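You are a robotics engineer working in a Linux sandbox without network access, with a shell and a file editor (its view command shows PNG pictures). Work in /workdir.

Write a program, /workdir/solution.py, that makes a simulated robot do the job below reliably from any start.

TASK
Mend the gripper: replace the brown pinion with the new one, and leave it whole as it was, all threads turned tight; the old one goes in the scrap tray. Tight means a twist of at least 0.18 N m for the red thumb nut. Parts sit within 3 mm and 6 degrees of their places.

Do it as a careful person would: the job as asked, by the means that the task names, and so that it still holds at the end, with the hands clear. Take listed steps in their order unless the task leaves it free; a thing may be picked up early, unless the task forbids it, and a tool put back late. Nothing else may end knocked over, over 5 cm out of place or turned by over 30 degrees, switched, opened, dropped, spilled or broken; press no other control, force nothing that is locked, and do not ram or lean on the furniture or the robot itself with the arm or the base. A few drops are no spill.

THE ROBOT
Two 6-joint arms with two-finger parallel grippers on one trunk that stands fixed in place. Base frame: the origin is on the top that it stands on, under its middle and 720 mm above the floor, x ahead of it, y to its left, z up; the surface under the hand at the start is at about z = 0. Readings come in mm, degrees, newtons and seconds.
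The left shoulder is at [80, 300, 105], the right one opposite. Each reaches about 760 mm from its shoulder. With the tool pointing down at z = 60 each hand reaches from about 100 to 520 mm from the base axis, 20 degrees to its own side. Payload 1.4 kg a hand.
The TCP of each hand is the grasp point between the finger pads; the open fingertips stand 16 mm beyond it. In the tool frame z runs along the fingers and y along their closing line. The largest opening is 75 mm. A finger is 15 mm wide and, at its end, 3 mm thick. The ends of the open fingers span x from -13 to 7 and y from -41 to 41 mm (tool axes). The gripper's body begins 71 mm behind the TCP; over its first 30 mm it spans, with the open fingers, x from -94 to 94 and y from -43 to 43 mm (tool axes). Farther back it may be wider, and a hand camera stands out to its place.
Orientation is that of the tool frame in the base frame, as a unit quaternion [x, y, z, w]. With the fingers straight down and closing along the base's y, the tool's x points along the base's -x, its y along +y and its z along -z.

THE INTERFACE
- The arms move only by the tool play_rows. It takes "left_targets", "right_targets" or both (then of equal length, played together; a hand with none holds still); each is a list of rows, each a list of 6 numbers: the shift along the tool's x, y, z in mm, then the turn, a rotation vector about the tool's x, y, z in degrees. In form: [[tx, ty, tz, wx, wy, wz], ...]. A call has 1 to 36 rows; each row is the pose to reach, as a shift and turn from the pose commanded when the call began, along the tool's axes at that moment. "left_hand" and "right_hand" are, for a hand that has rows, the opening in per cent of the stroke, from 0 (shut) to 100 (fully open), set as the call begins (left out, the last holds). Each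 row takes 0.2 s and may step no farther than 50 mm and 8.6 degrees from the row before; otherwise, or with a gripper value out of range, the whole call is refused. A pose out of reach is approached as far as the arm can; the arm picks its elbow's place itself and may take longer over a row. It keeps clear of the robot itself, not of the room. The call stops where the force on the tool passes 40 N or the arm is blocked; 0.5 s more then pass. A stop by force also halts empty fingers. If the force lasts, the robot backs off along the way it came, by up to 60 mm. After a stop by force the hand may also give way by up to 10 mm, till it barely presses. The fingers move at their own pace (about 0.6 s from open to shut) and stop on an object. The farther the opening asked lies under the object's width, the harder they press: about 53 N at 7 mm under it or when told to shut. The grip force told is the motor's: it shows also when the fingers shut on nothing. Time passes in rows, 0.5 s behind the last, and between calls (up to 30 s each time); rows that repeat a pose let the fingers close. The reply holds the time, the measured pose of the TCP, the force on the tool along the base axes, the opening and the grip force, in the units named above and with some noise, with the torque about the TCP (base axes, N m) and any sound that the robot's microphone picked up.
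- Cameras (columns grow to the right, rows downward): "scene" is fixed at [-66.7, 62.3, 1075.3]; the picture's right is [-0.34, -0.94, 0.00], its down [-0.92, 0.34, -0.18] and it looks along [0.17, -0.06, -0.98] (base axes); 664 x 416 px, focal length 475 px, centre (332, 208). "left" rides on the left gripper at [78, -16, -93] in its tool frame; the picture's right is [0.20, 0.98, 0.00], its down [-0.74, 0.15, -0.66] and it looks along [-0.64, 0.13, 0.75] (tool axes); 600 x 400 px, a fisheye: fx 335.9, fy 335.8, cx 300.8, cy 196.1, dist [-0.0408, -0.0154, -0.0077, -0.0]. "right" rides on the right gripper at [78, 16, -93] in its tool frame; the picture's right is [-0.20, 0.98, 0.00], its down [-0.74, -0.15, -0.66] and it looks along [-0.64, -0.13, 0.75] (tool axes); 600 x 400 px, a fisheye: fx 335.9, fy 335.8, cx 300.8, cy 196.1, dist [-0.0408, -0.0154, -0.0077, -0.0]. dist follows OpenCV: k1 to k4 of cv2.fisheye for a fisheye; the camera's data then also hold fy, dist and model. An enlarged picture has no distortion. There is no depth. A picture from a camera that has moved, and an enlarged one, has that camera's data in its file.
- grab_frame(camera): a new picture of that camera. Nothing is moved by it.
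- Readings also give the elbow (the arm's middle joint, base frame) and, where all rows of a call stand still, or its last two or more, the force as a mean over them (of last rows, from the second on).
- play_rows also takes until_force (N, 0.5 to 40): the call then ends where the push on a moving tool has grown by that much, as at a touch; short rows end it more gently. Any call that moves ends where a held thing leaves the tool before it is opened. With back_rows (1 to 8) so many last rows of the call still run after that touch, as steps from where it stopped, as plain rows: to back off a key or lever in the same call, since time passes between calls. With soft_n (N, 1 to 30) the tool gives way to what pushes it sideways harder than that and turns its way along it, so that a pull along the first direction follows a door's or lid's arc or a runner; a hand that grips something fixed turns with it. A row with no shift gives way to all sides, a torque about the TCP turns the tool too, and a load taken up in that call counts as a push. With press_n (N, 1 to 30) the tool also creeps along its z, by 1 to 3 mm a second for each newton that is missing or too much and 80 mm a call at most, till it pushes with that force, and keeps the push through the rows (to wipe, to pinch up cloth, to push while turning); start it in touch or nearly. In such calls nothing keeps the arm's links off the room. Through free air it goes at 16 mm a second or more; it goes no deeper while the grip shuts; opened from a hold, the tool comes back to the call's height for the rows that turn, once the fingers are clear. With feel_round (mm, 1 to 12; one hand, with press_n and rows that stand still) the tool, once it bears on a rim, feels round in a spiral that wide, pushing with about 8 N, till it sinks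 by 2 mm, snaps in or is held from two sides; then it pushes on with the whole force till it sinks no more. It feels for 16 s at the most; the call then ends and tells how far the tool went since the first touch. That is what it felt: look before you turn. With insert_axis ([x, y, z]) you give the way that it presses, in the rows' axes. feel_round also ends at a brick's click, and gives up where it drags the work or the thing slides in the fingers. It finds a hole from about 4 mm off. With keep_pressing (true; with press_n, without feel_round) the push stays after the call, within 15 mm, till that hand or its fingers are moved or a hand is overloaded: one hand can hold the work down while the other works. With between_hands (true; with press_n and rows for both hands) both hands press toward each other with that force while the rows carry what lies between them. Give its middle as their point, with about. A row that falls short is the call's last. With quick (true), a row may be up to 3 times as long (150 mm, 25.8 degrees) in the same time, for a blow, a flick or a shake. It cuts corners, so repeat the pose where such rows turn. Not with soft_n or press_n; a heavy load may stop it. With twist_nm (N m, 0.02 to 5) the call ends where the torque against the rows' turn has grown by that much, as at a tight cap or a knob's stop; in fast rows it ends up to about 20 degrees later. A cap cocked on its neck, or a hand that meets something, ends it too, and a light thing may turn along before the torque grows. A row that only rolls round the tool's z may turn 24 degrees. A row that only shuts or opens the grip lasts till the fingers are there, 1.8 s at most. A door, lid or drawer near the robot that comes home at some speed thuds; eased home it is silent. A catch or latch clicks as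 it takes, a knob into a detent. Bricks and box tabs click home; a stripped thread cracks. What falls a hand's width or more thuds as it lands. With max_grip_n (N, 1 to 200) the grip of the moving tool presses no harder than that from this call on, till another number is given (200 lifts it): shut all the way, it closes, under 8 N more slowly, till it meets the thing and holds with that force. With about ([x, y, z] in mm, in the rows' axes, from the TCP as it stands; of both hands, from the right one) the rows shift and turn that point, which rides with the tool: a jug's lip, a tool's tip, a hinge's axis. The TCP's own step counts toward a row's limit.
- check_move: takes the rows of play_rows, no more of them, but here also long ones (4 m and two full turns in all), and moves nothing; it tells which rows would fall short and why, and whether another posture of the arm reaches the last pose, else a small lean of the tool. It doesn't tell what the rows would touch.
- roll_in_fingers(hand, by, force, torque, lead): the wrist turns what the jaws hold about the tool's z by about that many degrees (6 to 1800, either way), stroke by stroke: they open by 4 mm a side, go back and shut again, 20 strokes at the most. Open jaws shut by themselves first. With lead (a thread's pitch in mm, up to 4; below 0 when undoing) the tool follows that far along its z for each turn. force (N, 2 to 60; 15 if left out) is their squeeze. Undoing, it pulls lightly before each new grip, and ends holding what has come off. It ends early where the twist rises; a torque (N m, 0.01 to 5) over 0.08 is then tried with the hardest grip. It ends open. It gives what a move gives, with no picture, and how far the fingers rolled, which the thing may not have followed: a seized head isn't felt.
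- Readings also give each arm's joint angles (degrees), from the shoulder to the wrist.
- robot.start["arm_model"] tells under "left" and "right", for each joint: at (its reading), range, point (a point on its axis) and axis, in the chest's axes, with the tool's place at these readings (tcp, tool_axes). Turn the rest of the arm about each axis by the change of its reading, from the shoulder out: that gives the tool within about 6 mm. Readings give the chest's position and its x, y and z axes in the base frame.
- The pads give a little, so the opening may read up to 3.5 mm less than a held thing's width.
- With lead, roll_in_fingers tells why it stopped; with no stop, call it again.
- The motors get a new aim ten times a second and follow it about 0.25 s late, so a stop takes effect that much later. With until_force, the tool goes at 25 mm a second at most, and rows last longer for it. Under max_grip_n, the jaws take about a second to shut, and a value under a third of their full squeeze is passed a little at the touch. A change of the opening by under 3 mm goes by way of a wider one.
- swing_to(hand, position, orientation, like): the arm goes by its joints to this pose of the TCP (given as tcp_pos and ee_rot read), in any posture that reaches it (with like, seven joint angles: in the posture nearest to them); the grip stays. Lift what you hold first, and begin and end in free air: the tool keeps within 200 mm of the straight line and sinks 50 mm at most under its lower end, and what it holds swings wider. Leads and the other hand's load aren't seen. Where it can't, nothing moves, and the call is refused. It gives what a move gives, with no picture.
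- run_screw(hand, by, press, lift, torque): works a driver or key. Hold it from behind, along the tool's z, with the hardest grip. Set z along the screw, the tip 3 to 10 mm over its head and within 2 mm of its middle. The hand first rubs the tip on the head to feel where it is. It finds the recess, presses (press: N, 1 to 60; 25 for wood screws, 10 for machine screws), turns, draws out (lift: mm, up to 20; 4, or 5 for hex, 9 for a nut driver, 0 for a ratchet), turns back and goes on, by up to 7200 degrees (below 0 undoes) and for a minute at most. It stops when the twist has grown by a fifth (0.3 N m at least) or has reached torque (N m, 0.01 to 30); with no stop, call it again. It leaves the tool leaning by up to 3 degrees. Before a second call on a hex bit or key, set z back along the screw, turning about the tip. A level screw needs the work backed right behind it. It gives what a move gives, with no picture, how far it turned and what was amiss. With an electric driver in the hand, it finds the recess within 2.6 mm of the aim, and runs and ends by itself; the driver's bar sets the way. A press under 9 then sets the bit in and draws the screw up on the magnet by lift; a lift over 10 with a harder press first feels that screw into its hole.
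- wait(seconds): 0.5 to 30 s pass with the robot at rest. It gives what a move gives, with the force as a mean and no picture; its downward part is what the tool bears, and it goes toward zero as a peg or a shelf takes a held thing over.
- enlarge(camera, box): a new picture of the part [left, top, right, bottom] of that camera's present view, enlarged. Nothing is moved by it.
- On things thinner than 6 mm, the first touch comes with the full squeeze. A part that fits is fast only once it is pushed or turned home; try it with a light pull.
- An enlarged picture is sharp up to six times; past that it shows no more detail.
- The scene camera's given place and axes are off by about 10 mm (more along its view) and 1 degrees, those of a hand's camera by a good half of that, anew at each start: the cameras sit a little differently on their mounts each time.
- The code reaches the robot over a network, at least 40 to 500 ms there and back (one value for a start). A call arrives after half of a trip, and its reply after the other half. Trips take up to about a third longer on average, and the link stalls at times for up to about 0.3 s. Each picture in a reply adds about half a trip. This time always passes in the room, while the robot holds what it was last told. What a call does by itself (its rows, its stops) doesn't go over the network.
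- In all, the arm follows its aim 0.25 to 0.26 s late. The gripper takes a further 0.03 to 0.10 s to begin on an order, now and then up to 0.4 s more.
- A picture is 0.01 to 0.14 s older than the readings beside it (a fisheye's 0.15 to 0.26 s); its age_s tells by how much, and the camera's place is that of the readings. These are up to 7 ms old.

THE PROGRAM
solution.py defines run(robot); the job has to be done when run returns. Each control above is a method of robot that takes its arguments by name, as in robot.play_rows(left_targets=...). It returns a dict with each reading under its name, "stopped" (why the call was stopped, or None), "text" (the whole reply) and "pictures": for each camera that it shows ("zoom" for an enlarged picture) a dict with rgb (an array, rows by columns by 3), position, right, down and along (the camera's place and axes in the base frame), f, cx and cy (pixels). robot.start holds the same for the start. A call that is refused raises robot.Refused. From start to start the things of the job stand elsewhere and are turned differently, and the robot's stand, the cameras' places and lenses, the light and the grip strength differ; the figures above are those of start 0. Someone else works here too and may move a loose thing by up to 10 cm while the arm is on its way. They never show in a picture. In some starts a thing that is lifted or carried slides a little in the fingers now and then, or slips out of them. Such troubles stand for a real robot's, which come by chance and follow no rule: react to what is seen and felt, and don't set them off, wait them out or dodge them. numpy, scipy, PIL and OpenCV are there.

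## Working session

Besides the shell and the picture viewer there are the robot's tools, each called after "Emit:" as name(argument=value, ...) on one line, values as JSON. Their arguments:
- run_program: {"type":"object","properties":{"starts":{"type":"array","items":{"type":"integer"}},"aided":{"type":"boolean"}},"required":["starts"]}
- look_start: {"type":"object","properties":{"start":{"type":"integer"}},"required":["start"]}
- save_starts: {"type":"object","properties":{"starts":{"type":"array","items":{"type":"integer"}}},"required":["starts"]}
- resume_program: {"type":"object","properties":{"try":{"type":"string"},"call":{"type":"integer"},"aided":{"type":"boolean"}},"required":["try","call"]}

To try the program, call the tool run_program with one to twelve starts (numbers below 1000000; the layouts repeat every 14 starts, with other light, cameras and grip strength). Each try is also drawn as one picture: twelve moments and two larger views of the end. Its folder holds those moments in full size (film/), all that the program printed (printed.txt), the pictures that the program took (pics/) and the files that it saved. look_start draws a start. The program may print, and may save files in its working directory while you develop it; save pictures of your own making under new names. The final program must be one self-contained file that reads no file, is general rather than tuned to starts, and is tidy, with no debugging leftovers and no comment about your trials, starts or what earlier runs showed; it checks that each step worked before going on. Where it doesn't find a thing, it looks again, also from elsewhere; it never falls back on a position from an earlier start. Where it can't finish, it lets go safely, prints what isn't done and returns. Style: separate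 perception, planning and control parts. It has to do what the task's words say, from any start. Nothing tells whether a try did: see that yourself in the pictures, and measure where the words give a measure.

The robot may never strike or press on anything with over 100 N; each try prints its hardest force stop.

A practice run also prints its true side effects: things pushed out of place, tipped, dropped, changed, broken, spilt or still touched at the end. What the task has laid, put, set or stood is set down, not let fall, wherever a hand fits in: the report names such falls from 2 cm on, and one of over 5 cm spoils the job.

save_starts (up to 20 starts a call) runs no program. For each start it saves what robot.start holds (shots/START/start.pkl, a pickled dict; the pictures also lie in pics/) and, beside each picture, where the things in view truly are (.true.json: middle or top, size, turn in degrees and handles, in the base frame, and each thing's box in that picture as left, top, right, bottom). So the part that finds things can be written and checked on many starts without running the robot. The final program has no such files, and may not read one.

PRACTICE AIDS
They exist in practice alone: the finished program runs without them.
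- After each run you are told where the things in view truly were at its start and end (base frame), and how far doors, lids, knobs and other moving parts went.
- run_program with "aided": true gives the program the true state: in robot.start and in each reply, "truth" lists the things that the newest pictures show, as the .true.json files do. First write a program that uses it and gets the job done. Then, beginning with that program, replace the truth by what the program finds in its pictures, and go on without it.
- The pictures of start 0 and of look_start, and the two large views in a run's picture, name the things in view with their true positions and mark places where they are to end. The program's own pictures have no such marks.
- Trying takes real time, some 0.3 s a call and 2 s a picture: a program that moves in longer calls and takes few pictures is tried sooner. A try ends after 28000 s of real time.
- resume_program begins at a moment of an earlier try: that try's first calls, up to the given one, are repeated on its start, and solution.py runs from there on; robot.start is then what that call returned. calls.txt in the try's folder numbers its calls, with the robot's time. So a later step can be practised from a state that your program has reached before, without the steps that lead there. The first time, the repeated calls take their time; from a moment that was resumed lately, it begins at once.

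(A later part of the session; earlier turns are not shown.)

```bash
cd /workdir && cat src/j_screwing.py
```

```text
from i_handling import *  # DEV


# =============================================================================
# Control: the thumb nuts
# =============================================================================

class Screwer:
    """Turns a nut by strokes of the whole hand round the nut's axis."""

    THREAD = 6.0        # the nut is free this high over its seat; it rises by 1 mm a turn
    LOWEST = 92.4       # height of the tool at which the fingertips clear the jaws
    OPENING = 38.0
    LIGHT, FIRM = 3.0, 27.0     # N on the nut: to keep it on its thread, and the gripper from turning along
    SLANT = 0.3         # of the firm push, so that it aims between the gripper's feet
    TIGHT = 0.31        # N m as read, of which up to 0.1 is the joints' friction
    SQUARE = (45, 10, 70, -15, 30)      # headings, from outward, at which the hand presses evenly

    def __init__(self, handler, nut):
        self.handler, self.nut = handler, nut
        self.arm, self.eye, self.site = handler.arm, handler.eye, handler.site
        self.low = self.high = None     # the headings between which the hand can turn
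        self.rise = 0.0                 # of the nut over its seat
        self.offset = np.eye(4)         # of the hand from the nut's axis, while it holds the nut off centre

    @property
    def axis(self):
        return (self.site.body.pose @ self.nut.seat)[:3, 3]

    @property
    def heading(self):
        bearing = self.arm.chain.bearing(self.axis)
        return bearing + wrap(heading_of(self.arm.tool) - bearing)

    @property
    def push(self):
        return self.FIRM * (self.site.body.pose[:3, :3] @ (-self.SLANT * np.sign(self.nut.seat[0, 3]), 0, -1))

    def tool_at(self, heading, lift=0.0):
        x, y, z = self.axis
        z += max(self.LOWEST - COVER_TOP, NUT.grips[0][2, 3] + self.rise)
        return hand_at(x, y, z + lift, heading) @ self.offset

    def set_rise(self, rise):
        self.rise = float(np.clip(rise, 0, self.THREAD))
        self.nut.fitted = flat(z=self.rise) @ self.nut.seat

    def measure(self):
        """See where the gripper stands, and how high the nut over its seat."""
        if not (self.eye.track_body(self.nut) and self.eye.measure_fitted(self.nut)):
            raise Setback("the nut doesn't show on its stud")
        return self.nut.fitted[2, 3] - COVER_TOP

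    def find_sweep(self):
        self.low, self.high = self.handler.planner.sweep_of(self.axis, self.LOWEST, self.push)
        note('   sweep', self.low, self.high, 'bearing %.0f' % self.arm.chain.bearing(self.axis))  # DEV
        if self.high - self.low < NUT.period:
            raise Setback("the hand has no room to turn the nut")

    def surround(self):
        """Bring the open fingers down round the nut."""
        self.handler.approach_seat(self.nut)
        self.set_rise(self.measure())
        self.find_sweep()
        self.arm.move(self.tool_at(self.heading, 12), 10)
        self.arm.move(self.tool_at(self.heading), 4)

    def arc(self, angle, step, lift=0.0):
        """Joint readings for a turn of the hand round the nut."""
        path, start = [self.arm.joints], self.heading
        count = int(abs(angle) / step) + 1
        for share in np.arange(1, count + 1) / count:
            path.append(self.arm.joints_for(self.tool_at(start + angle * share, lift * share), path[-1]))
            if path[-1] is None:
                raise Setback("a pose was out of reach")
        return path[1:]

    def take_hold(self, heading, force=30, look=False):
        """Open, go round to a heading and grip the nut again."""
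        arm = self.arm
        if arm.opening < self.OPENING - 3:
            arm.grip(self.OPENING)
        self.offset = np.eye(4)
        if look:
            self.eye.track_body(self.nut)
        arm.follow(self.arc(heading - self.heading, 14), quick=True)
        note('   hold', difference(self.tool_at(self.heading), arm.tool))  # DEV
        arm.settle(self.tool_at(self.heading), across=1.0, height=1.2, turn=1.0, tries=2)
        if not arm.shut_on(NUT.width, force):
            raise Setback("the fingers missed the nut")

    def stroke(self, angle):
        """Turn the held nut anticlockwise by an angle."""
        arm = self.arm
        path = self.arc(angle, 12, np.clip(self.rise + angle / 360, 0, self.THREAD) - self.rise)
        aims = [aim + arm.lean_on(joints, np.array([0, 0, -self.LIGHT])) for joints, aim in zip(path, arm.leads(path))]
        arm.play_aims(aims + aims[-1:], free=False, quick=True)
        self.set_rise(self.rise + angle / 360)
        note('   stroke %.0f rise %.2f' % (angle, self.rise), difference(self.tool_at(self.heading), arm.tool), 'w %.1f tw %.2f' % (arm.opening, arm.twist), 't', arm.reply['time'], tstr(arm.robot.truth))  # DEV

    def run(self, turns):
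        """Turn the nut anticlockwise, in strokes of whole lobes, and keep hold of it."""
        lobes, most = round(abs(turns) * 360 / NUT.period), int((self.high - self.low) / NUT.period)
        count = int(np.ceil(lobes / most))
        for number in range(count):
            angle = np.sign(turns) * NUT.period * ((lobes + number) // count)
            self.take_hold((self.low + self.high - angle) / 2, look=number % 3 == 0)
            self.stroke(angle)

    def follow_body(self, unseen):
        """See the gripper, which may have turned along with the nut by up to an angle; whether it showed."""
        body, last = self.site.body, self.site.body.pose
        for share in (0, 0.5, 1):
            body.pose = swivel(self.axis, share * unseen) @ last
            if self.eye.track_body(self.nut, fresh=share == 0):
                return True
        body.pose = last
        return False

    def press_round(self, steps, twists):
        """Turn the held nut in steps while pressing the gripper onto the bench over its feet, and list each twist.

        It ends early where the gripper turns along, and says so.
        """
        arm, body, axis = self.arm, self.site.body, self.axis
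        start, joints, stood, turned, seen, dragged = arm.tool, arm.joints, body.pose, 0.0, 0.0, False
        for number, step in enumerate(steps):
            turned, last = turned + step, joints
            joints = arm.joints_for(swivel(start[:3, 3], turned) @ start, last)
            if joints is None:
                raise Setback("a pose was out of reach")
            lead = arm.friction * np.clip((joints - last) / 0.1, -1, 1)
            press = arm.lean_on(joints, self.push)
            if number == 0:
                arm.play_aims([last + press * share for share in (0.25, 0.5, 0.75, 1)], free=False)
            arm.play_aims([joints + lead + press] * 2, free=False)
            note('   press %.0f twist %.2f j6 lead %.2f' % (turned, arm.twist, arm.aim[5] - arm.joints[5]), arm.force, arm.reply[arm.side + '_ft_torque'], difference(start, arm.tool)[:5], tstr(arm.robot.truth))  # DEV
            twists.append(arm.twist)
            if number % 2 == 1 and self.follow_body(turned - seen):
                seen, dragged = turned, bool(yaw_of(inverse(stood) @ body.pose) * np.sign(step) > 4)
                if dragged:
                    note('   DRAGGED %.1f' % yaw_of(inverse(stood) @ body.pose))  # DEV
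                    break
        arm.play_aims([arm.aim + (arm.joints - arm.aim) * share for share in (0.3, 0.6, 0.85, 1)], free=False)
        body.pose = swivel(axis, yaw_of(inverse(stood) @ body.pose)) @ stood    # a bent arm sees only turns rightly
        return dragged

    # ---- off

    def loosen(self):
        """Turn a nut that may be tight by one lobe."""
        bearing = self.arm.chain.bearing(self.axis)
        self.set_rise(0)
        for heading in (self.heading - 20, *(bearing + turn - NUT.period for turn in self.SQUARE)):
            self.take_hold(np.clip(heading, self.low, self.high - NUT.period), 60)
            if not self.press_round([NUT.period / 4] * 4, []):
                return self.set_rise(NUT.period / 360)
        raise Setback("the nut doesn't come loose")

    def unscrew(self):
        """Run the nut off its stud and lift it."""
        self.nut.twist = 0.0
        self.surround()
        if self.rise < 3.5:
            self.loosen()
        self.run(self.THREAD - self.rise + 0.2)
        for _ in range(8):
            if self.comes_off():
                return
            self.run(0.6)
        raise Setback("the nut doesn't come off")

    def comes_off(self):
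        """Lift the nut a little, and further only if the gripper stays behind."""
        arm, nut, body = self.arm, self.nut, self.site.body
        start, before = arm.tool, body.pose
        self.handler.take(nut)
        for lift in (4, 6, 8):
            if arm.tool[2, 3] - start[2, 3] < 3:
                arm.move(pose((0, 0, lift)) @ start, 1.5, free=False)
        lifted = arm.tool[2, 3] - start[2, 3]
        stays = self.eye.track_body() and self.axis[2] - (before @ nut.seat)[2, 3] < 1.5
        note('   lifted %.1f' % lifted, stays, tstr(arm.robot.truth))  # DEV
        if not stays or lifted < 2.5:
            arm.move(start, 1.5, free=False)
            body.pose, nut.in_hand = before, None
            self.set_rise(self.THREAD)
            return False
        arm.move(pose((0, 0, 14)) @ start, 4)
        self.handler.check_held(nut)
        return True

    # ---- on

    def start(self):
        """Set the held nut on its stud and screw it on."""
        nut = self.nut
        turn = yaw_of(inverse(nut.seat) @ self.handler.choose_grip(nut) @ nut.in_hand)
        self.handler.lower_into(nut, flat(z=self.THREAD) @ nut.seat @ flat(yaw=turn))
        nut.in_hand, nut.twist = None, 0.0
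        self.set_rise(self.THREAD)
        self.find_sweep()
        self.offset = inverse(self.tool_at(self.heading)) @ self.arm.tool
        self.stroke(self.low - self.heading)
        self.screw_down(0.8)

    def resume(self):
        """Go on with a nut that is on its stud, at a height that is only seen."""
        if self.nut.twist >= self.TIGHT:
            return self.confirm()
        self.surround()
        self.screw_down(2.5)

    def screw_down(self, sure):
        """Run the nut down to where it is sure to be free still, and turn it tight."""
        if self.rise > sure + 0.2:
            self.run(sure - self.rise)
        self.tighten()
        self.arm.grip(self.OPENING + 4)
        self.handler.rise(self.LOWEST + 25, 5)
        self.confirm()

    def confirm(self):
        """See that the nut, now tight, is down on its seat; else take it off again."""
        nut = self.nut
        self.handler.approach_seat(nut)
        nut.done = nut.twist > self.TIGHT - 0.07 and self.measure() < 2.5
        if nut.done:
            print(f"A thumb nut is turned tight, with a twist of {nut.twist:.2f} N m as read.")
        else:
            self.unscrew()

    def tighten(self):
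        """Turn on stroke by stroke till the twist is reached, or the gripper keeps turning along."""
        spare, bearing = max(self.high - self.low - 170, 0), self.arm.chain.bearing(self.axis)
        first, last = self.high - 0.3 * spare, self.low + 0.7 * spare
        nut, drags, seated = self.nut, 0, False
        for _ in range(int(1700 / (first - last)) + len(self.SQUARE)):
            self.take_hold(np.clip(bearing + self.SQUARE[drags], last + 40, first) if seated else first, 60, look=True)
            angle, twists = self.heading - last, [0.0, 0.0]
            dragged = self.press_round(self.winding(angle, twists), twists)
            twist = self.lasting(twists)
            nut.twist, drags, seated = max(nut.twist, twist), drags + dragged, dragged or twist > 0.2
            self.set_rise(0 if seated else self.rise - angle / 360)
            if nut.twist >= self.TIGHT or drags == len(self.SQUARE):
                break

    def winding(self, angle, twists):
        """Clockwise steps by up to an angle: short ones once the twists rise, and one past tight."""
        while angle > 2.5 and self.lasting(twists[:-1]) < self.TIGHT:
            step = min(3.5 if max(twists[-2:]) > 0.13 or len(twists) < 4 else 12, angle)
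            angle -= step
            yield -step

    @staticmethod
    def lasting(twists):
        """The most twist that was read over several steps running."""
        return max((max(np.mean(three), min(three[1:]) - 0.02) for three in zip(twists, twists[1:], twists[2:])),
                   default=0.0)
```

```bash
cd /workdir && cat src/g_planning.py
```

```text
from f_arm import *  # DEV


# =============================================================================
# Planning: ways, grips and places to put things
# =============================================================================

def between(stops, step):
    """Joint readings from stop to stop, no joint turning by more than step at a time."""
    path = []
    for first, second in zip(stops, stops[1:]):
        count = int(np.abs(second - first).max() / step) + 1
        path += [first + (second - first) * (i + 1) / count for i in range(count)]
    return path


class Planner:
    MARGIN = 12.0           # kept free round obstacles
    COMFORT = (175, 320)    # distances from the arm's foot at which the hand is free to turn
    LEAN = 42.0             # the most that the hand leans to pick something up

    def __init__(self, arm, site):
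        self.arm, self.chain, self.site = arm, arm.chain, site

    def heights(self, without=None):
        """The site's heights with the camera's pole and the arms' feet."""
        layer = self.site.heights(without)
        for centre, radius, height in (((0, 0), 50, 60), ((0, 0), 25, 400),
                                       (self.chain.foot * (1, -1), 65, 400), (self.chain.foot, 70, 5)):
            inside = np.linalg.norm(self.site.grid - centre, axis=2) < radius
            layer[inside] = np.maximum(layer[inside], height)
        return layer

    def obstacles(self, without=None):
        return cv2.dilate(self.heights(without), self.site.disc(self.MARGIN))

    def clearance(self, layer, tool, points):
        """How far the lowest of these points of the tool stays above the obstacles."""
        placed = apply(tool, points)
        ground = layer[self.site.cells(placed)]
        return float((placed[:, 2] - ground).min(where=ground > 0, initial=100))

    def raised(self, tool, height, radius=np.inf):
        """Joint readings for the tool at another height, drawn in to a radius, leaning out as little as it must."""
        outward = self.chain.outward(tool[:3, 3])
        position = np.r_[self.chain.foot, height] + outward * min(self.chain.radius(tool[:3, 3]), radius)
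        for lean in range(0, 70, 5):
            target = pose(position, lean * np.cross(outward, (0, 0, 1))) @ pose(-tool[:3, 3]) @ tool
            joints = self.arm.joints_for(target)
            if self.chain.within_limits(joints, 3):
                return joints
        return None

    def shrugged(self, height):
        """Joint readings, well within their limits, with the hand lifted to a height by the shoulder alone."""
        joints = np.clip(self.arm.joints, *(self.chain.limits + (5, -5)).T)
        while self.arm.calibration.tool(joints)[2, 3] < height and joints[1] > self.chain.limits[1, 0] + 10:
            joints = joints - np.eye(6)[1]
        return joints

    def hover(self, tool, gap):
        """Joint readings for the tool backed off along its own axis."""
        backed = tool @ flat(z=-gap)
        return self.raised(backed, backed[2, 3])

    def route(self, goal, opening):
        """Joint readings that lead straight up, across by the lowest way that is clear, and down to the goal's."""
        arm, held = self.arm, self.site.held
        points = hand_points(opening)
        if held:
            points = np.vstack([points, apply(held.in_hand, held.shape.outline())])
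        ends = arm.tool, arm.calibration.tool(goal)
        layer = np.maximum(self.obstacles(), JAW_HEIGHT if distance(*ends) > 40 else 1)
        best, least = [goal], np.inf
        for extra in (0, 10, 20, 35, 50, 70, 95, 125, 160, 200):
            height = min(end[2, 3] for end in ends) + extra
            up, down = (self.raised(end, height) if end[2, 3] < height - 1 else joints
                        for end, joints in zip(ends, (arm.joints, goal)))
            for radius in (np.inf, 240, 180):
                drawn = [self.raised(end, max(height, end[2, 3]), radius) for end in ends
                         if self.chain.radius(end[:3, 3]) > radius]
                stops = [up, *drawn, down]
                if any(joints is None for joints in stops):
                    continue
                rooms = np.array([self.clearance(layer, arm.calibration.tool(joints), points)
                                  for joints in [up] + between(stops, 3)])
                cost = (np.clip(10 - rooms, 0, 60) ** 2).sum() + 0.3 * extra
                if cost < least:
                    best, least = stops[up is arm.joints:] + [goal] * (down is not goal), cost
                if rooms.min() > 10:
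                    return best
        note('   route: least cost %.0f' % least)  # DEV
        return best

    def passable(self, stops):
        """Whether the robot would go through these joint readings without meeting itself."""
        path = between([self.arm.joints, *stops], 22)
        return self.arm.can_follow(path) == len(path)

    def reachable(self, tool, gap, opening):
        """Whether the robot gets there from the hover, with some room to spare toward its own foot."""
        joints, hover = self.arm.joints_for(tool), self.hover(tool, gap)
        nearer = self.arm.joints_for(pose(-5 * self.chain.outward(tool[:3, 3])) @ tool, joints)
        return hover is not None and nearer is not None and self.passable([*self.route(hover, opening), joints, nearer])

    def viewpoint(self, thing, turn, height):
        """Joint readings, heading that far from outward, at which the camera has a thing before it; or None."""
        calibration, (x, y, z) = self.arm.calibration, thing.pose[:3, 3]
        options = []
        for back in range(-30, 200, 20):
            joints = self.raised(hand_at(x, y, 0, self.chain.bearing((x, y)) + turn) @ flat(back), height)
            if joints is not None:
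                seen = unit(apply(inverse(calibration.tool(joints) @ calibration.mount()), (x, y, z + thing.kind.face)))
                options.append((np.hypot(seen[0], seen[1] + 0.17), joints))
        options.sort(key=lambda option: option[0])
        return next((joints for miss, joints in options
                     if miss < 0.4 and self.passable(self.route(joints, self.arm.opening))), None)

    def choose(self, options, gap, without=None, tightest=np.inf):
        """Of (cost, tool pose, opening, label) options, the label of the best that the hand can take, or None.

        The hand's body may come into the margin round obstacles by as much as tightest.
        """
        layer, ranked = self.obstacles(without), []
        points = hand_points(40)[hand_points(40)[:, 2] < -30]
        for cost, tool, opening, label in options:
            crowding = max(5 - self.clearance(layer, tool, points), 0)
            joints = self.arm.joints_for(tool) if crowding < tightest else None
            if self.chain.within_limits(joints, 4):
                ranked.append((cost + crowding + (abs(joints[5]) / 60) ** 2, tool, opening, label))
        ranked.sort(key=lambda option: option[0])
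        return next((label for _, tool, opening, label in ranked if self.reachable(tool, gap, opening)), None)

    def neighbours(self, part):
        """All that stands near a loose part, as one shape."""
        return sum((shape for shape in self.site.standing(part)
                    if np.linalg.norm(shape.corners[:, :2] - part.pose[:2, 3], axis=1).min() < 200), Shape())

    def keeps_off(self, things, tool, opening):
        """Whether the hand touches neither the bench nor these things."""
        points = hand_points(opening)
        return (self.clears_bench(tool, opening) and not things.contains(apply(tool, finger_points(opening)), 1.0).any()
                and not things.contains(apply(tool, points[points[:, 2] < -30]), 10.0).any())

    def grips_for(self, part, spare):
        """(cost, grip, width) for the ways in which the fingers can take a loose part as it lies.

        The cheapest are those after which the part can be stood upright.
        """
        kind, near, options = part.kind, self.neighbours(part), []
        for pinch, width, cost in kind.other_grips:
            lean, slant = tilt_of(part.pose @ pinch @ DOWN), tilt_of(pinch @ DOWN)
            righting = 0 if part is self.site.old else 0.4 * slant + 2 * max(slant - self.LEAN, 0)
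            for back in (0, 2, 4) if lean < self.LEAN else ():
                grip = pinch @ flat(z=-back)
                points = apply(grip, np.vstack([finger_points(width + 3), finger_points(width + spare)]))
                if (self.keeps_off(near, part.pose @ grip, width + spare)
                        and not kind.shape.contains(points, -0.3).any()):
                    grazing = 2 * max(3 - apply(part.pose, points)[:, 2].min(), 0)
                    options.append((cost + righting + grazing + 0.3 * lean + 1.5 * back, grip, width))
                    break
        return sorted(options, key=lambda option: option[0])[:250]

    def usual_grip(self, part, grip, gap):
        """This grip, or one that a loose part's symmetry makes equal, if the part stands free for it; else None."""
        near, opening = self.neighbours(part), part.kind.opening
        grips = [flat(yaw=turn) @ grip for turn in part.kind.turns] if part not in self.site.strays() else []
        return self.choose([(0, part.pose @ grip, opening, grip) for grip in grips
                            if self.keeps_off(near, part.pose @ grip, opening)], gap, part, 20)

    @staticmethod
    def clears_bench(tool, opening):
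        points = hand_points(opening)
        return bool((apply(tool, points)[:, 2] > np.where(points[:, 2] > -60, 0.8, 7)).all())

    def stance(self, part):
        """The pose at the origin in which the held part can be set down: upright, or as nearly as the hand can lean."""
        grip = inverse(part.in_hand)
        slant, axis = tilt_of(grip @ DOWN), unit(np.cross(-grip[:3, 2], (0, 0, 1)))
        for tilt in np.arange(0, slant + 3, 3):
            stance = pose(turn=axis * tilt)
            stance[2, 3] = -apply(stance, part.shape.corners)[:, 2].min()
            if slant - tilt <= self.LEAN + 8 and self.clears_bench(stance @ grip, part.width + 10):
                break
        return stance

    def parking(self, part, avoid=(), shared=False):
        """A level pose on bare bench near the gripper, where the held part is easy to set down and to take up again.

        With shared, the other hand has to reach it too.
        """
        site, opening, stance = self.site, part.width + 16, self.stance(part)
        grip, footprint = stance @ inverse(part.in_hand), apply(stance, part.kind.filling[:300])
        layer, points = self.obstacles(part), hand_points(opening)
        room = cv2.distanceTransform((self.heights(part) == 0).astype(np.uint8), cv2.DIST_L2, 5) * site.CELL
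        spots = site.grid[::3, ::3].reshape(-1, 2)
        radii = np.linalg.norm(spots - self.chain.foot, axis=1)
        if shared:
            handy = np.maximum(radii, np.linalg.norm(spots - self.chain.foot * (1, -1), axis=1)) < self.COMFORT[1] + 60
        else:
            handy = radii < self.COMFORT[1]
        spots = spots[handy & (radii > self.COMFORT[0]) & (room[site.cells(spots)] > 25)]
        later = heading_of(part.grip) - heading_of(grip) if len(part.kind.turns) == 1 else 0
        options, feasible = [], {}
        for spot in spots:
            bearing, band = self.chain.bearing(spot), self.chain.radius(spot) // 15
            if abs(bearing) > 115 or any(np.linalg.norm(spot - other[:2, 3]) < 60 for other in avoid):
                continue
            way = np.linspace(site.body.pose[:2, 3], spot, 12)[3:]     # best not carried over other things
            gaps = [np.linalg.norm(way - other.pose[:2, 3], axis=1).min() - other.kind.radius
                    for other in (site.tray, *site.parts) if other.pose is not None]
            crossing = sum(max(part.kind.radius - gap, 0) for gap in gaps)
            for turn in (0, 40, -40, 70, -70, 90, -90, 110, -110):
                place = flat(*spot, 0, bearing + turn - heading_of(grip))
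                if (band, turn) not in feasible:
                    feasible[band, turn] = self.chain.within_limits(self.arm.joints_for(place @ grip), 6)
                gap = room[site.cells(apply(place, footprint))].min()
                if feasible[band, turn] and gap > 14:
                    cost = (0.7 * distance(place, site.body.pose) + crossing + 0.25 * abs(turn)
                            + 10 * max(abs(wrap(turn + later)) - 95, 0) + 0.25 * max(55 - gap, 0) ** 2
                            + 20 * max(15 - self.clearance(layer, place @ grip, points), 0))
                    options.append((cost, place))
        options.sort(key=lambda option: option[0])
        for cost, place in options[:200:4]:
            tool = place @ grip
            if self.chain.within_limits(self.arm.joints_for(tool), 5) and self.reachable(tool, 35, opening):
                note('   parking', part.name, place[:2, 3], 'yaw %.0f cost %.0f stance %.0f lean %.0f' % (yaw_of(place), cost, tilt_of(stance), tilt_of(grip @ DOWN)))  # DEV
                return place
        raise Setback(f"there is no room to put the {part.name} down")

    def sweep_of(self, axis, height, push):
        """The headings between which the hand, now over a nut, can turn round it at that height with a push (N)."""
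        arm = self.arm
        bearing = self.chain.bearing(axis)
        start = bearing + wrap(heading_of(arm.tool) - bearing)
        x, y, _ = axis - 4 * self.chain.outward(axis)
        ends = []
        for way in (-1, 1):
            path, joints = [], arm.joints
            for heading in start + way * np.arange(0, 250, 8):
                joints = arm.joints_for(hand_at(x, y, height, heading), joints)
                if not self.chain.within_limits(joints, 6):
                    break
                path.append(joints)
            pushing = [joints + arm.lean_on(joints, push) for joints in path]
            count = min(arm.can_follow(path), arm.can_follow(pushing)) if path else 0
            ends.append(start + way * 8 * max(count - 1, 0))
        return ends

    def better_place(self):
        """Where to shift the gripper, at most 40 mm, if a nut is too near the arm's foot or too far; else None."""
        body = self.site.body.pose

        def awkwardness(placed):
            radii = [self.chain.radius((placed @ nut.seat)[:3, 3]) for nut in self.site.nuts]
            return max(145 - min(radii), max(radii) - 380, 0)

        if awkwardness(body) < 8:
            return None
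        room = cv2.distanceTransform((self.heights(self.site.body) == 0).astype(np.uint8), cv2.DIST_L2, 5)
        outline = self.site.body.shape.outline(30)
        places = [flat(x, y) @ body for radius in range(10, 41, 5) for x, y in circle(radius)]
        return min(places, key=lambda place: 3 * awkwardness(place) + distance(place, body)
                   + 4 * max(15 - self.site.CELL * room[self.site.cells(apply(place, outline))].min(), 0))
```

```bash
cd /workdir && cat src/f_arm.py; cat src/k_job.py
```

```text
from e_finding import *  # DEV


# =============================================================================
# Control: moving one soft arm
# =============================================================================

class Setback(Exception):
    """A step did not work."""


class OutOfReach(Setback):
    """The hand can't get at a thing in any of the ways tried."""


class Arm:
    """Moves one arm to true poses, making up for the friction that holds each joint short of its aim."""

    FULL_OPENING = 75.0
    STIFFNESS = np.radians([80, 80, 80, 10, 10, 10])    # N m for each degree between a joint and its aim
    SCATTER = 0.15      # degrees by which a joint's resting place varies

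    def __init__(self, robot, side):
        self.robot, self.side = robot, side
        self.chain = Chain(robot.start, side)
        self.calibration = Calibration(self.chain, side)
        self.lens = View(robot.start["pictures"][side])
        self.joints, self.play = self.chain.rest.copy(), 0.0
        self._read(robot.start)
        self.mounts = []    # how the pictures' data place the camera on the tool, relative to the usual mount
        self.aim = self.joints.copy()
        self.friction = np.array([0.25, 0.5, 0.55, 0.4, 0.35, 0.42])
        self.doubt = np.tile(np.diag([0.4, 0.08]) ** 2, (6, 1, 1))    # per joint: of aim and friction

    # ---- readings

    def _set_joints(self, joints):
        self.play = float(np.clip(self.play + (joints[0] - self.joints[0]) / 0.16, -1, 1))
        self.joints = joints

    def _read(self, reply):
        self.reply = reply
        self.opening = reply[self.side + "_gripper_width"]
        joints = np.array(reply[self.side + "_joint angles"])[self.chain.used]
        read = pose(reply[self.side + "_tcp_pos"], Rotation.from_quat(reply[self.side + "_ee_rot"]).as_rotvec(True))
        weight = np.array([12.0, 12, 12, 20, 20, 20])
        jacobian = self.chain.jacobian(joints) * weight[:, None]
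        error = difference(read, self.chain.forward(joints)) * weight
        self._set_joints(joints + np.linalg.solve(jacobian.T @ jacobian + 900 * np.eye(6), jacobian.T @ error))
        self.told = self.chain.forward(self.joints)

    def _read_picture(self, view):
        """The camera's place tells the joints more finely than their readings do, once its given mount is known."""
        tool = view.given @ inverse(CAMERA_MOUNT[self.side])
        if len(self.mounts) < 25:
            self.mounts.append(six(inverse(self.told) @ tool))
        joints = self.chain.solve(tool @ inverse(unsix(np.median(self.mounts, axis=0))), self.joints)
        if joints is not None:
            self._set_joints(joints)

    @property
    def tool(self):
        return self.calibration.tool(self.joints, self.play)

    @property
    def camera(self):
        return self.tool @ self.calibration.mount()

    @property
    def force(self):
        return np.array(self.reply.get(self.side + "_mean force", self.reply[self.side + "_force"]))

    @property
    def squeeze(self):
        return self.reply[self.side + "_gripper_force"]

    @property
    def twist(self):
        """The torque against a clockwise turn of the hand, less the last joint's friction."""
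        return self.reply[self.side + "_ft_torque"][2] - self.friction[5] * self.STIFFNESS[5]

    def gap_to(self, target):
        return float(np.linalg.norm(target[:3, 3] - self.tool[:3, 3]))

    def snap(self, points=None):
        """A picture from the hand's camera: whole, or enlarged round the given points."""
        if points is None:
            picture = self.robot.grab_frame(camera=self.side)["pictures"][self.side]
        else:
            pixels = self.lens.project(apply(inverse(self.camera), points))
            middle, half = (pixels.max(0) + pixels.min(0)) / 2, np.maximum(np.ptp(pixels, axis=0) / 2 + 6, 65)
            low = np.clip(middle - half, 0, FISHEYE_SIZE - 130)
            high = np.clip(middle + half, low + 130, FISHEYE_SIZE)
            picture = self.robot.enlarge(camera=self.side, box=[int(v) for v in (*low, *high)])["pictures"]["zoom"]
        view = View(picture)
        self._read_picture(view)
        return view

    # ---- single calls

    def joints_for(self, target, near=None):
        return self.chain.solve(target, near, self.calibration.tool)

    def can_follow(self, path):
        """How many of these joint readings the robot would reach, one after the other."""
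        start = inverse(self.chain.forward(self.aim))
        rows = np.array([six(start @ self.chain.forward(joints)) for joints in path[:36]])
        for last, row in zip(rows, rows[1:]):
            if np.linalg.norm(row[3:] - last[3:]) > 180:    # past half a turn, go on the same way round
                row[3:] -= 360 * unit(row[3:])
        reply = self.robot.check_move(**{self.side + "_targets": rows.tolist()})
        verdict = reply.get(self.side + " hand would fall short")
        return int(re.search(r"\d+", verdict)[0]) - 1 if verdict else len(path)

    def _rows_for(self, aims, pace):
        """Rows that lead through the aims, with more put in where a step would be too long."""
        start, rows, last = inverse(self.chain.forward(self.aim)), [], self.aim
        for aim in aims:
            step = difference(self.chain.forward(aim), self.chain.forward(last)) / pace
            count = int(max(np.linalg.norm(step[:3]) / 45, np.linalg.norm(step[3:]) / 8)) + 1
            rows += [six(start @ self.chain.forward(last + (aim - last) * (i + 1) / count)) for i in range(count)]
            last = aim
        return np.array(rows).tolist()

    def play_aims(self, aims, opening=None, free=True, **options):
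        """Play the joint aims as rows; free says that the hand touches nothing."""
        arguments = {self.side + "_targets": self._rows_for(aims, 3 if options.get("quick") else 1), **options}
        if opening is not None:
            arguments[self.side + "_hand"] = float(np.clip(100 * opening / self.FULL_OPENING, 0, 100))
        before = self.joints
        self._read(self.robot.play_rows(**arguments))
        if self.reply["stopped"] or "approached as far as" in self.reply["text"]:
            self.aim = self.joints.copy()
            self.doubt[:, 0, 0], self.doubt[:, 0, 1], self.doubt[:, 1, 0] = 1.0, 0.0, 0.0
            raise Setback(f"the arm stopped ({self.reply['stopped'] or 'out of reach'})")
        turned = self._last_turns([self.aim, *aims], self.joints - before)
        self.aim = np.array(aims[-1], float)
        self.doubt[:, 0, 0] += 0.02 ** 2 + (0.003 * np.abs(self.joints - before).max()) ** 2
        if free:
            self._learn_friction(turned)

    def _last_turns(self, aims, moved):
        """How far each joint has turned since it last reversed."""
        run, reversed_ = np.zeros(6), np.zeros(6, bool)
        for step in np.diff(aims, axis=0):
            reverses = run * step < 0
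            run, reversed_ = np.where(reverses, step, run + step), reversed_ | reverses
        return np.where(reversed_, np.sign(run) * np.maximum(np.abs(run) - 2 * self.friction - 0.2, 0), moved)

    def _learn_friction(self, moved):
        """A joint that has turned rests short of its aim by its friction, which tells of both."""
        for i in np.flatnonzero(np.abs(moved) > 0.15):
            slope = np.array([1.0, -np.sign(moved[i])])
            gain = self.doubt[i] @ slope / (slope @ self.doubt[i] @ slope + self.SCATTER ** 2)
            surprise = self.joints[i] - slope @ (self.aim[i], self.friction[i])
            self.aim[i] += gain[0] * surprise
            self.friction[i] += gain[1] * surprise
            self.doubt[i] -= np.outer(gain, slope @ self.doubt[i])

    def pause(self):
        self.play_aims([self.aim] * 2, free=False)

    def grip(self, opening, force=40, expected=None):
        """Set the opening and wait for the fingers, with the aims back on the joints so that none of them creeps."""
        self.play_aims([self.joints.copy()] * 4, opening, free=False, max_grip_n=force)
        for _ in range(5):
            before = self.opening
            if abs(before - (expected or opening)) < 1.3:
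                break
            self.pause()
            if abs(self.opening - before) < 0.3:
                break

    def shut_on(self, width, force=40):
        """Shut the fingers; whether they hold something of about that width."""
        self.grip(0, force, width)
        return self.holds(width, 3.5)

    def holds(self, width, slack=5.0):
        return abs(self.opening - width) < min(slack, 0.7 * width)

    # ---- moves

    def leads(self, path):
        """Aims that draw the joints along a path, each ahead of its joint by the friction."""
        aims, lead, last = [], self.aim - self.joints, self.joints
        for joints in path:
            step = joints - last
            lead = lead + (self.friction * np.sign(step) - lead) * np.clip(np.abs(step) / 0.08, 0, 1)
            aims.append(joints + lead)
            last = joints
        return aims

    def follow(self, path, opening=None, free=True, **options):
        """Go along a path of joint readings, one row each."""
        for first in range(0, len(path), 24):
            aims = self.leads(path[first:first + 24])
            self.play_aims(aims + aims[-1:], opening, free, **options)
            opening = None

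    def line(self, target, step=25.0):
        """Joint readings along the straight line to the target."""
        start, path, joints = self.tool, [], self.joints
        change = six(inverse(start) @ target)
        count = int(np.ceil(max(np.linalg.norm(change[:3]) / step, np.linalg.norm(change[3:]) / 6.5, 1)))
        for i in range(1, count + 1):
            joints = self.joints_for(start @ unsix(change * i / count), joints)
            if not self.chain.within_limits(joints, 1.2):
                raise Setback("a pose was out of reach")
            path.append(joints)
        return path

    def move(self, target, step=25.0, **options):
        self.follow(self.line(target, step), **options)

    def swing(self, goal, **options):
        """Go to joint readings, all joints together."""
        if goal is None:
            raise Setback("a pose was out of reach")
        shares = np.linspace(0, 1, 13)
        poses = [self.chain.forward(self.joints + (goal - self.joints) * share) for share in shares]
        steps = np.array([difference(a, b) for a, b in zip(poses, poses[1:])])
        count = int(np.ceil(12 * max(np.linalg.norm(steps[:, :3], axis=1).max() / 32,
                                     np.linalg.norm(steps[:, 3:], axis=1).max() / 6.5, 0.05)))
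        self.follow([self.joints + (goal - self.joints) * (i + 1) / count for i in range(count)], **options)

    def settle(self, target, point=(0, 0, 0), across=0.4, height=0.8, turn=0.6, tries=8):
        """Nudge few joints at a time till a point of the tool is within these bounds of the target."""
        scale = 1 / np.array([across, across, height, turn, turn, turn])
        for attempt in range(tries + 1):
            error = difference(target, self.tool, point) * scale
            if max(np.linalg.norm(error[:2]), abs(error[2]), np.linalg.norm(error[3:])) < 1:
                return True
            if attempt == tries:
                return False
            step = self._best_nudge(self.chain.jacobian(self.joints, point) * scale[:, None], error)
            slack = np.zeros(6)
            slack[0] = 0.16 * (np.sign(step[0]) - self.play) * (step[0] != 0)
            lead = np.sign(step) * np.maximum(self.friction - 0.08, np.sign(step) * (self.aim - self.joints))
            self.play_aims([self.joints + step + slack + lead] * 2)

    def _best_nudge(self, jacobian, error):
        """The joint steps that promise the least error, given that every joint that turns adds scatter."""
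        best, least = np.zeros(6), np.inf
        for choice in range(1, 64):
            turning = np.array([choice >> i & 1 for i in range(6)], bool)
            part = jacobian[:, turning]
            step = np.linalg.solve(part.T @ part + 0.2 * np.eye(turning.sum()), part.T @ error)
            cost = ((error - part @ step) ** 2).sum() + 0.07 ** 2 * (part ** 2).sum() + 0.2 * step @ step
            if cost < least:
                best, least = np.zeros(6), cost
                best[turning] = step
        return best

    def lean_on(self, joints, force):
        """What to add to the aims so that the fingertips push with a force (N, base axes)."""
        return np.degrees(force @ self.chain.jacobian(joints, (0, 0, 11))[:3]) / 1000 / self.STIFFNESS
from j_screwing import *  # DEV
from harness import checkpoint  # DEV


# =============================================================================
# The job
# =============================================================================

class Job:
    PATIENCE = 8    # setbacks that one step may have

    def __init__(self, robot):
        self.robot, self.site = robot, Site()
        self.handlers = {}
        self.main = self.handler = None     # the hand that does the work, and the one that is out now
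        self.scrapper = None                # the hand that reaches the tray
        self.laid_out = False               # whether the new pinion has been seen to

    # ---- getting ready

    def hand(self, side):
        """One side's handler; the first time, it surveys its side of the bench."""
        if side not in self.handlers:
            self.handlers[side] = Handler(Arm(self.robot, side), self.site)
            self.handlers[side].survey()
            self.site.map_bench(self.handlers[side].sights, self.site.DOUBT if self.main else 0)
        return self.handlers[side]

    def remap(self):
        self.site.bare[:] = False
        self.site.map_bench(self.main.sights)
        self.site.find_leaflet()
        for handler in self.handlers.values():
            self.site.map_bench(handler.sights, self.site.DOUBT)

    def other_side(self):
        return "left" if self.handler.arm.side == "right" else "right"

    def turn_to(self, side, thing=None):
        """Go on with the hand of that side; if it is to work, it learns its errors on the thing first."""
        if self.handler is not None and self.handler.arm.side != side:
            self.handler.retire()
        self.handler = self.hand(side)
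        if thing is not None and not self.handler.calibrated:
            self.handler.calibrate(thing)

    def locate(self, thing):
        """Find a thing in the surveys of one side or both, or else by a search."""
        site = self.site
        thing.pose = site.spot(thing, self.handler.sights)
        if thing.pose is None:
            side = self.handler.arm.side
            if self.other_side() not in self.handlers:
                self.turn_to(self.other_side())
                self.turn_to(side)
            thing.pose = site.spot(thing, self.handlers[self.other_side()].sights)
        if thing.pose is None:
            self.handler.search(thing)

    def prepare(self, body):
        """Find the things, choose the hand and learn its errors."""
        site = self.site
        if self.main is None:
            self.turn_to("right")
            self.locate(body)
            if body.pose[1, 3] > 0:
                self.turn_to("left")
                found = site.spot(body, self.handler.sights)
                body.pose = body.pose if found is None else found
            self.main = self.scrapper = self.handler
            self.remap()
        self.turn_to(self.main.arm.side, body)
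        site.home = body.pose
        self.remap()
        for thing in (site.tray, site.new):
            self.locate(thing)
        self.remap()

    def make_room(self, body):
        """Shift the whole gripper a little if the hand couldn't turn round its nuts."""
        for _ in range(2):
            if self.main.planner.better_place() is not None:
                self.main.shift_body(self.main.planner.better_place)
        body.done = True

    # ---- the parts

    def fetch(self, part, wanted=None):
        """Pick a loose part up: with the hand that is out, else with the other one."""
        try:
            self.handler.pick_up(part, wanted)
        except OutOfReach:
            self.turn_to(self.other_side(), part)
            self.handler.pick_up(part)

    def park(self, part):
        self.handler.put_down(part, shared=self.handler is not self.main)

    def lay_out(self, part):
        """While the bench is still clear, move a part that the hand can't take from above to where it can."""
        main = self.main
        if part.in_hand is None and main.planner.usual_grip(part, main.choose_grip(part), main.HOVER) is None:
            self.fetch(part)
        if part.in_hand is not None:
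            self.park(part)
        self.laid_out = True

    def remove(self, part):
        site = self.site
        if part.fitted is not None:
            self.turn_to(self.main.arm.side)
            if part.kind is NUT:
                Screwer(self.main, part).unscrew()
            else:
                self.main.pull_out(part)
        if part is not site.old:
            return self.park(part)
        if part.in_hand is None and not site.in_tray(part.pose[:3, 3], -12):
            self.turn_to(self.scrapper.arm.side, part)
            self.fetch(part)
        if part.in_hand is not None:
            try:
                self.handler.scrap(part)
            except OutOfReach:
                self.handler.put_down(part, shared=True)
                self.turn_to(self.other_side(), part)
                self.scrapper = self.handler
                return
        part.done = True

    def replace(self, part):
        main = self.main
        if part.in_hand is None:
            self.turn_to(main.arm.side)
        if part.fitted is not None and part.kind is JAW:
            main.find_again(part)
        if part.pose is not None:
            self.fetch(part, main.choose_grip(part))
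        elif part.fitted is not None and part.kind is NUT:
            return Screwer(main, part).resume()
        elif part.fitted is not None and not main.sits_right(part):
            main.pull_out(part)
        if part.in_hand is not None:
            if self.handler is not main or part.tries > 1 or not main.holds_well(part):
                return self.park(part)      # to be taken afresh
            if part.kind is NUT:
                return Screwer(main, part).start()
            main.fit_in(part)
        part.done = True

    def put_back(self, body):
        """Stand the gripper where it stood before."""
        self.turn_to(self.main.arm.side)
        home = self.site.home
        self.main.shift_body(lambda: home)
        if distance(home, body.pose) > 20:
            raise Setback("the gripper isn't back in its place")
        self.site.home = None

    # ---- the order of work

    def steps_left(self):
        """What is still to do, in order: a description, a function and the thing to call it with."""
        site, steps = self.site, []
        if site.tray.pose is None or (site.new.pose is None and not site.body.done):
            steps.append(("find the gripper, the new pinion and the tray", self.prepare, site.body))
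        if not site.body.done:
            steps.append(("make room round the gripper", self.make_room, site.body))
        if not self.laid_out:
            steps.append((f"lay the {site.new.name} ready", self.lay_out, site.new))
        if not site.old.done:
            steps += [(f"take out the {part.name}", self.remove, part) for part in (*site.nuts, site.cover, *site.jaws)
                      if part.pose is None]
            steps.append((f"take the {site.old.name} to the tray", self.remove, site.old))
        steps += [(f"put in the {part.name}", self.replace, part)
                  for part in (site.new, *site.jaws[::-1], site.cover, *site.nuts[::-1]) if not part.done]
        strays = [part for part in site.strays() if part is not site.old or not site.in_tray(part.pose[:3, 3], -12)]
        if site.held is None:
            steps[:0] = [(f"pick up the {part.name}, which lies astray", self.fetch, part) for part in strays]
        elif steps[0][2] is not site.held:
            steps.insert(0, (f"put down the {site.held.name}", self.park, site.held))
        if not steps and site.home is not None:
            if distance(site.home, site.body.pose) > 32 or abs(yaw_of(inverse(site.home) @ site.body.pose)) > 18:
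                steps.append(("put the gripper back in its place", self.put_back, site.body))
        return steps

    def recover(self, thing):
        """Get the hand clear after a setback, and see again where the thing in work is."""
        site = self.site
        if self.handler is None:
            return
        self.handler.get_clear()
        if thing is site.body and self.handler.calibrated:
            self.handler.find_body()
        elif thing is not site.body and thing.in_hand is None:
            if not self.handler.calibrated:
                self.turn_to(self.main.arm.side)
            self.handler.find_again(thing)
            if thing.kind is NUT and all(part.fitted is not None for part in (site.cover, *site.nuts)):
                self.make_room(site.body)

    def work(self):
        """Do step after step; a step that fails, or leads nowhere, is tried again a few times."""
        tries, troubled, last_trouble = {}, None, "it led nowhere"
        while steps := self.steps_left():
            description, action, thing = troubled or steps[0]
            checkpoint(self, description)  # DEV
            tries[thing, action] = tries.get((thing, action), 0) + 1
            if tries[thing, action] > 2 * self.PATIENCE:
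                raise Setback(f"could not {description}: {last_trouble}")
            try:
                if troubled:
                    self.recover(thing)
                    troubled = None
                else:
                    action(thing)
            except (Setback, self.robot.Refused, np.linalg.LinAlgError) as trouble:
                note('!! setback', description, '|', trouble, '|', tstr(self.robot.truth, None))  # DEV
                print(f"A setback while trying to {description}: {trouble}.")
                troubled, last_trouble = (description, action, thing), trouble

    def wind_up(self):
        """Put down what is still held, and take the hand out of the way."""
        def empty_hand():
            if self.site.held:
                self.handler.put_down(self.site.held)

        for attempt in (self.handler.get_clear, empty_hand, self.handler.go_aloft):
            try:
                attempt()
            except (Setback, self.robot.Refused):
                pass


def run(robot):
    job = Job(robot)
    try:
        job.work()
        print("The gripper is mended, and the brown pinion is in the scrap tray.")
    except Exception as trouble:
        import traceback; note(traceback.format_exc())  # DEV
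        print(f"Stopped: {trouble}.")
        print("Not done:", "; ".join(description for description, _, _ in job.steps_left()))
    if job.handler is not None:
        job.wind_up()
```

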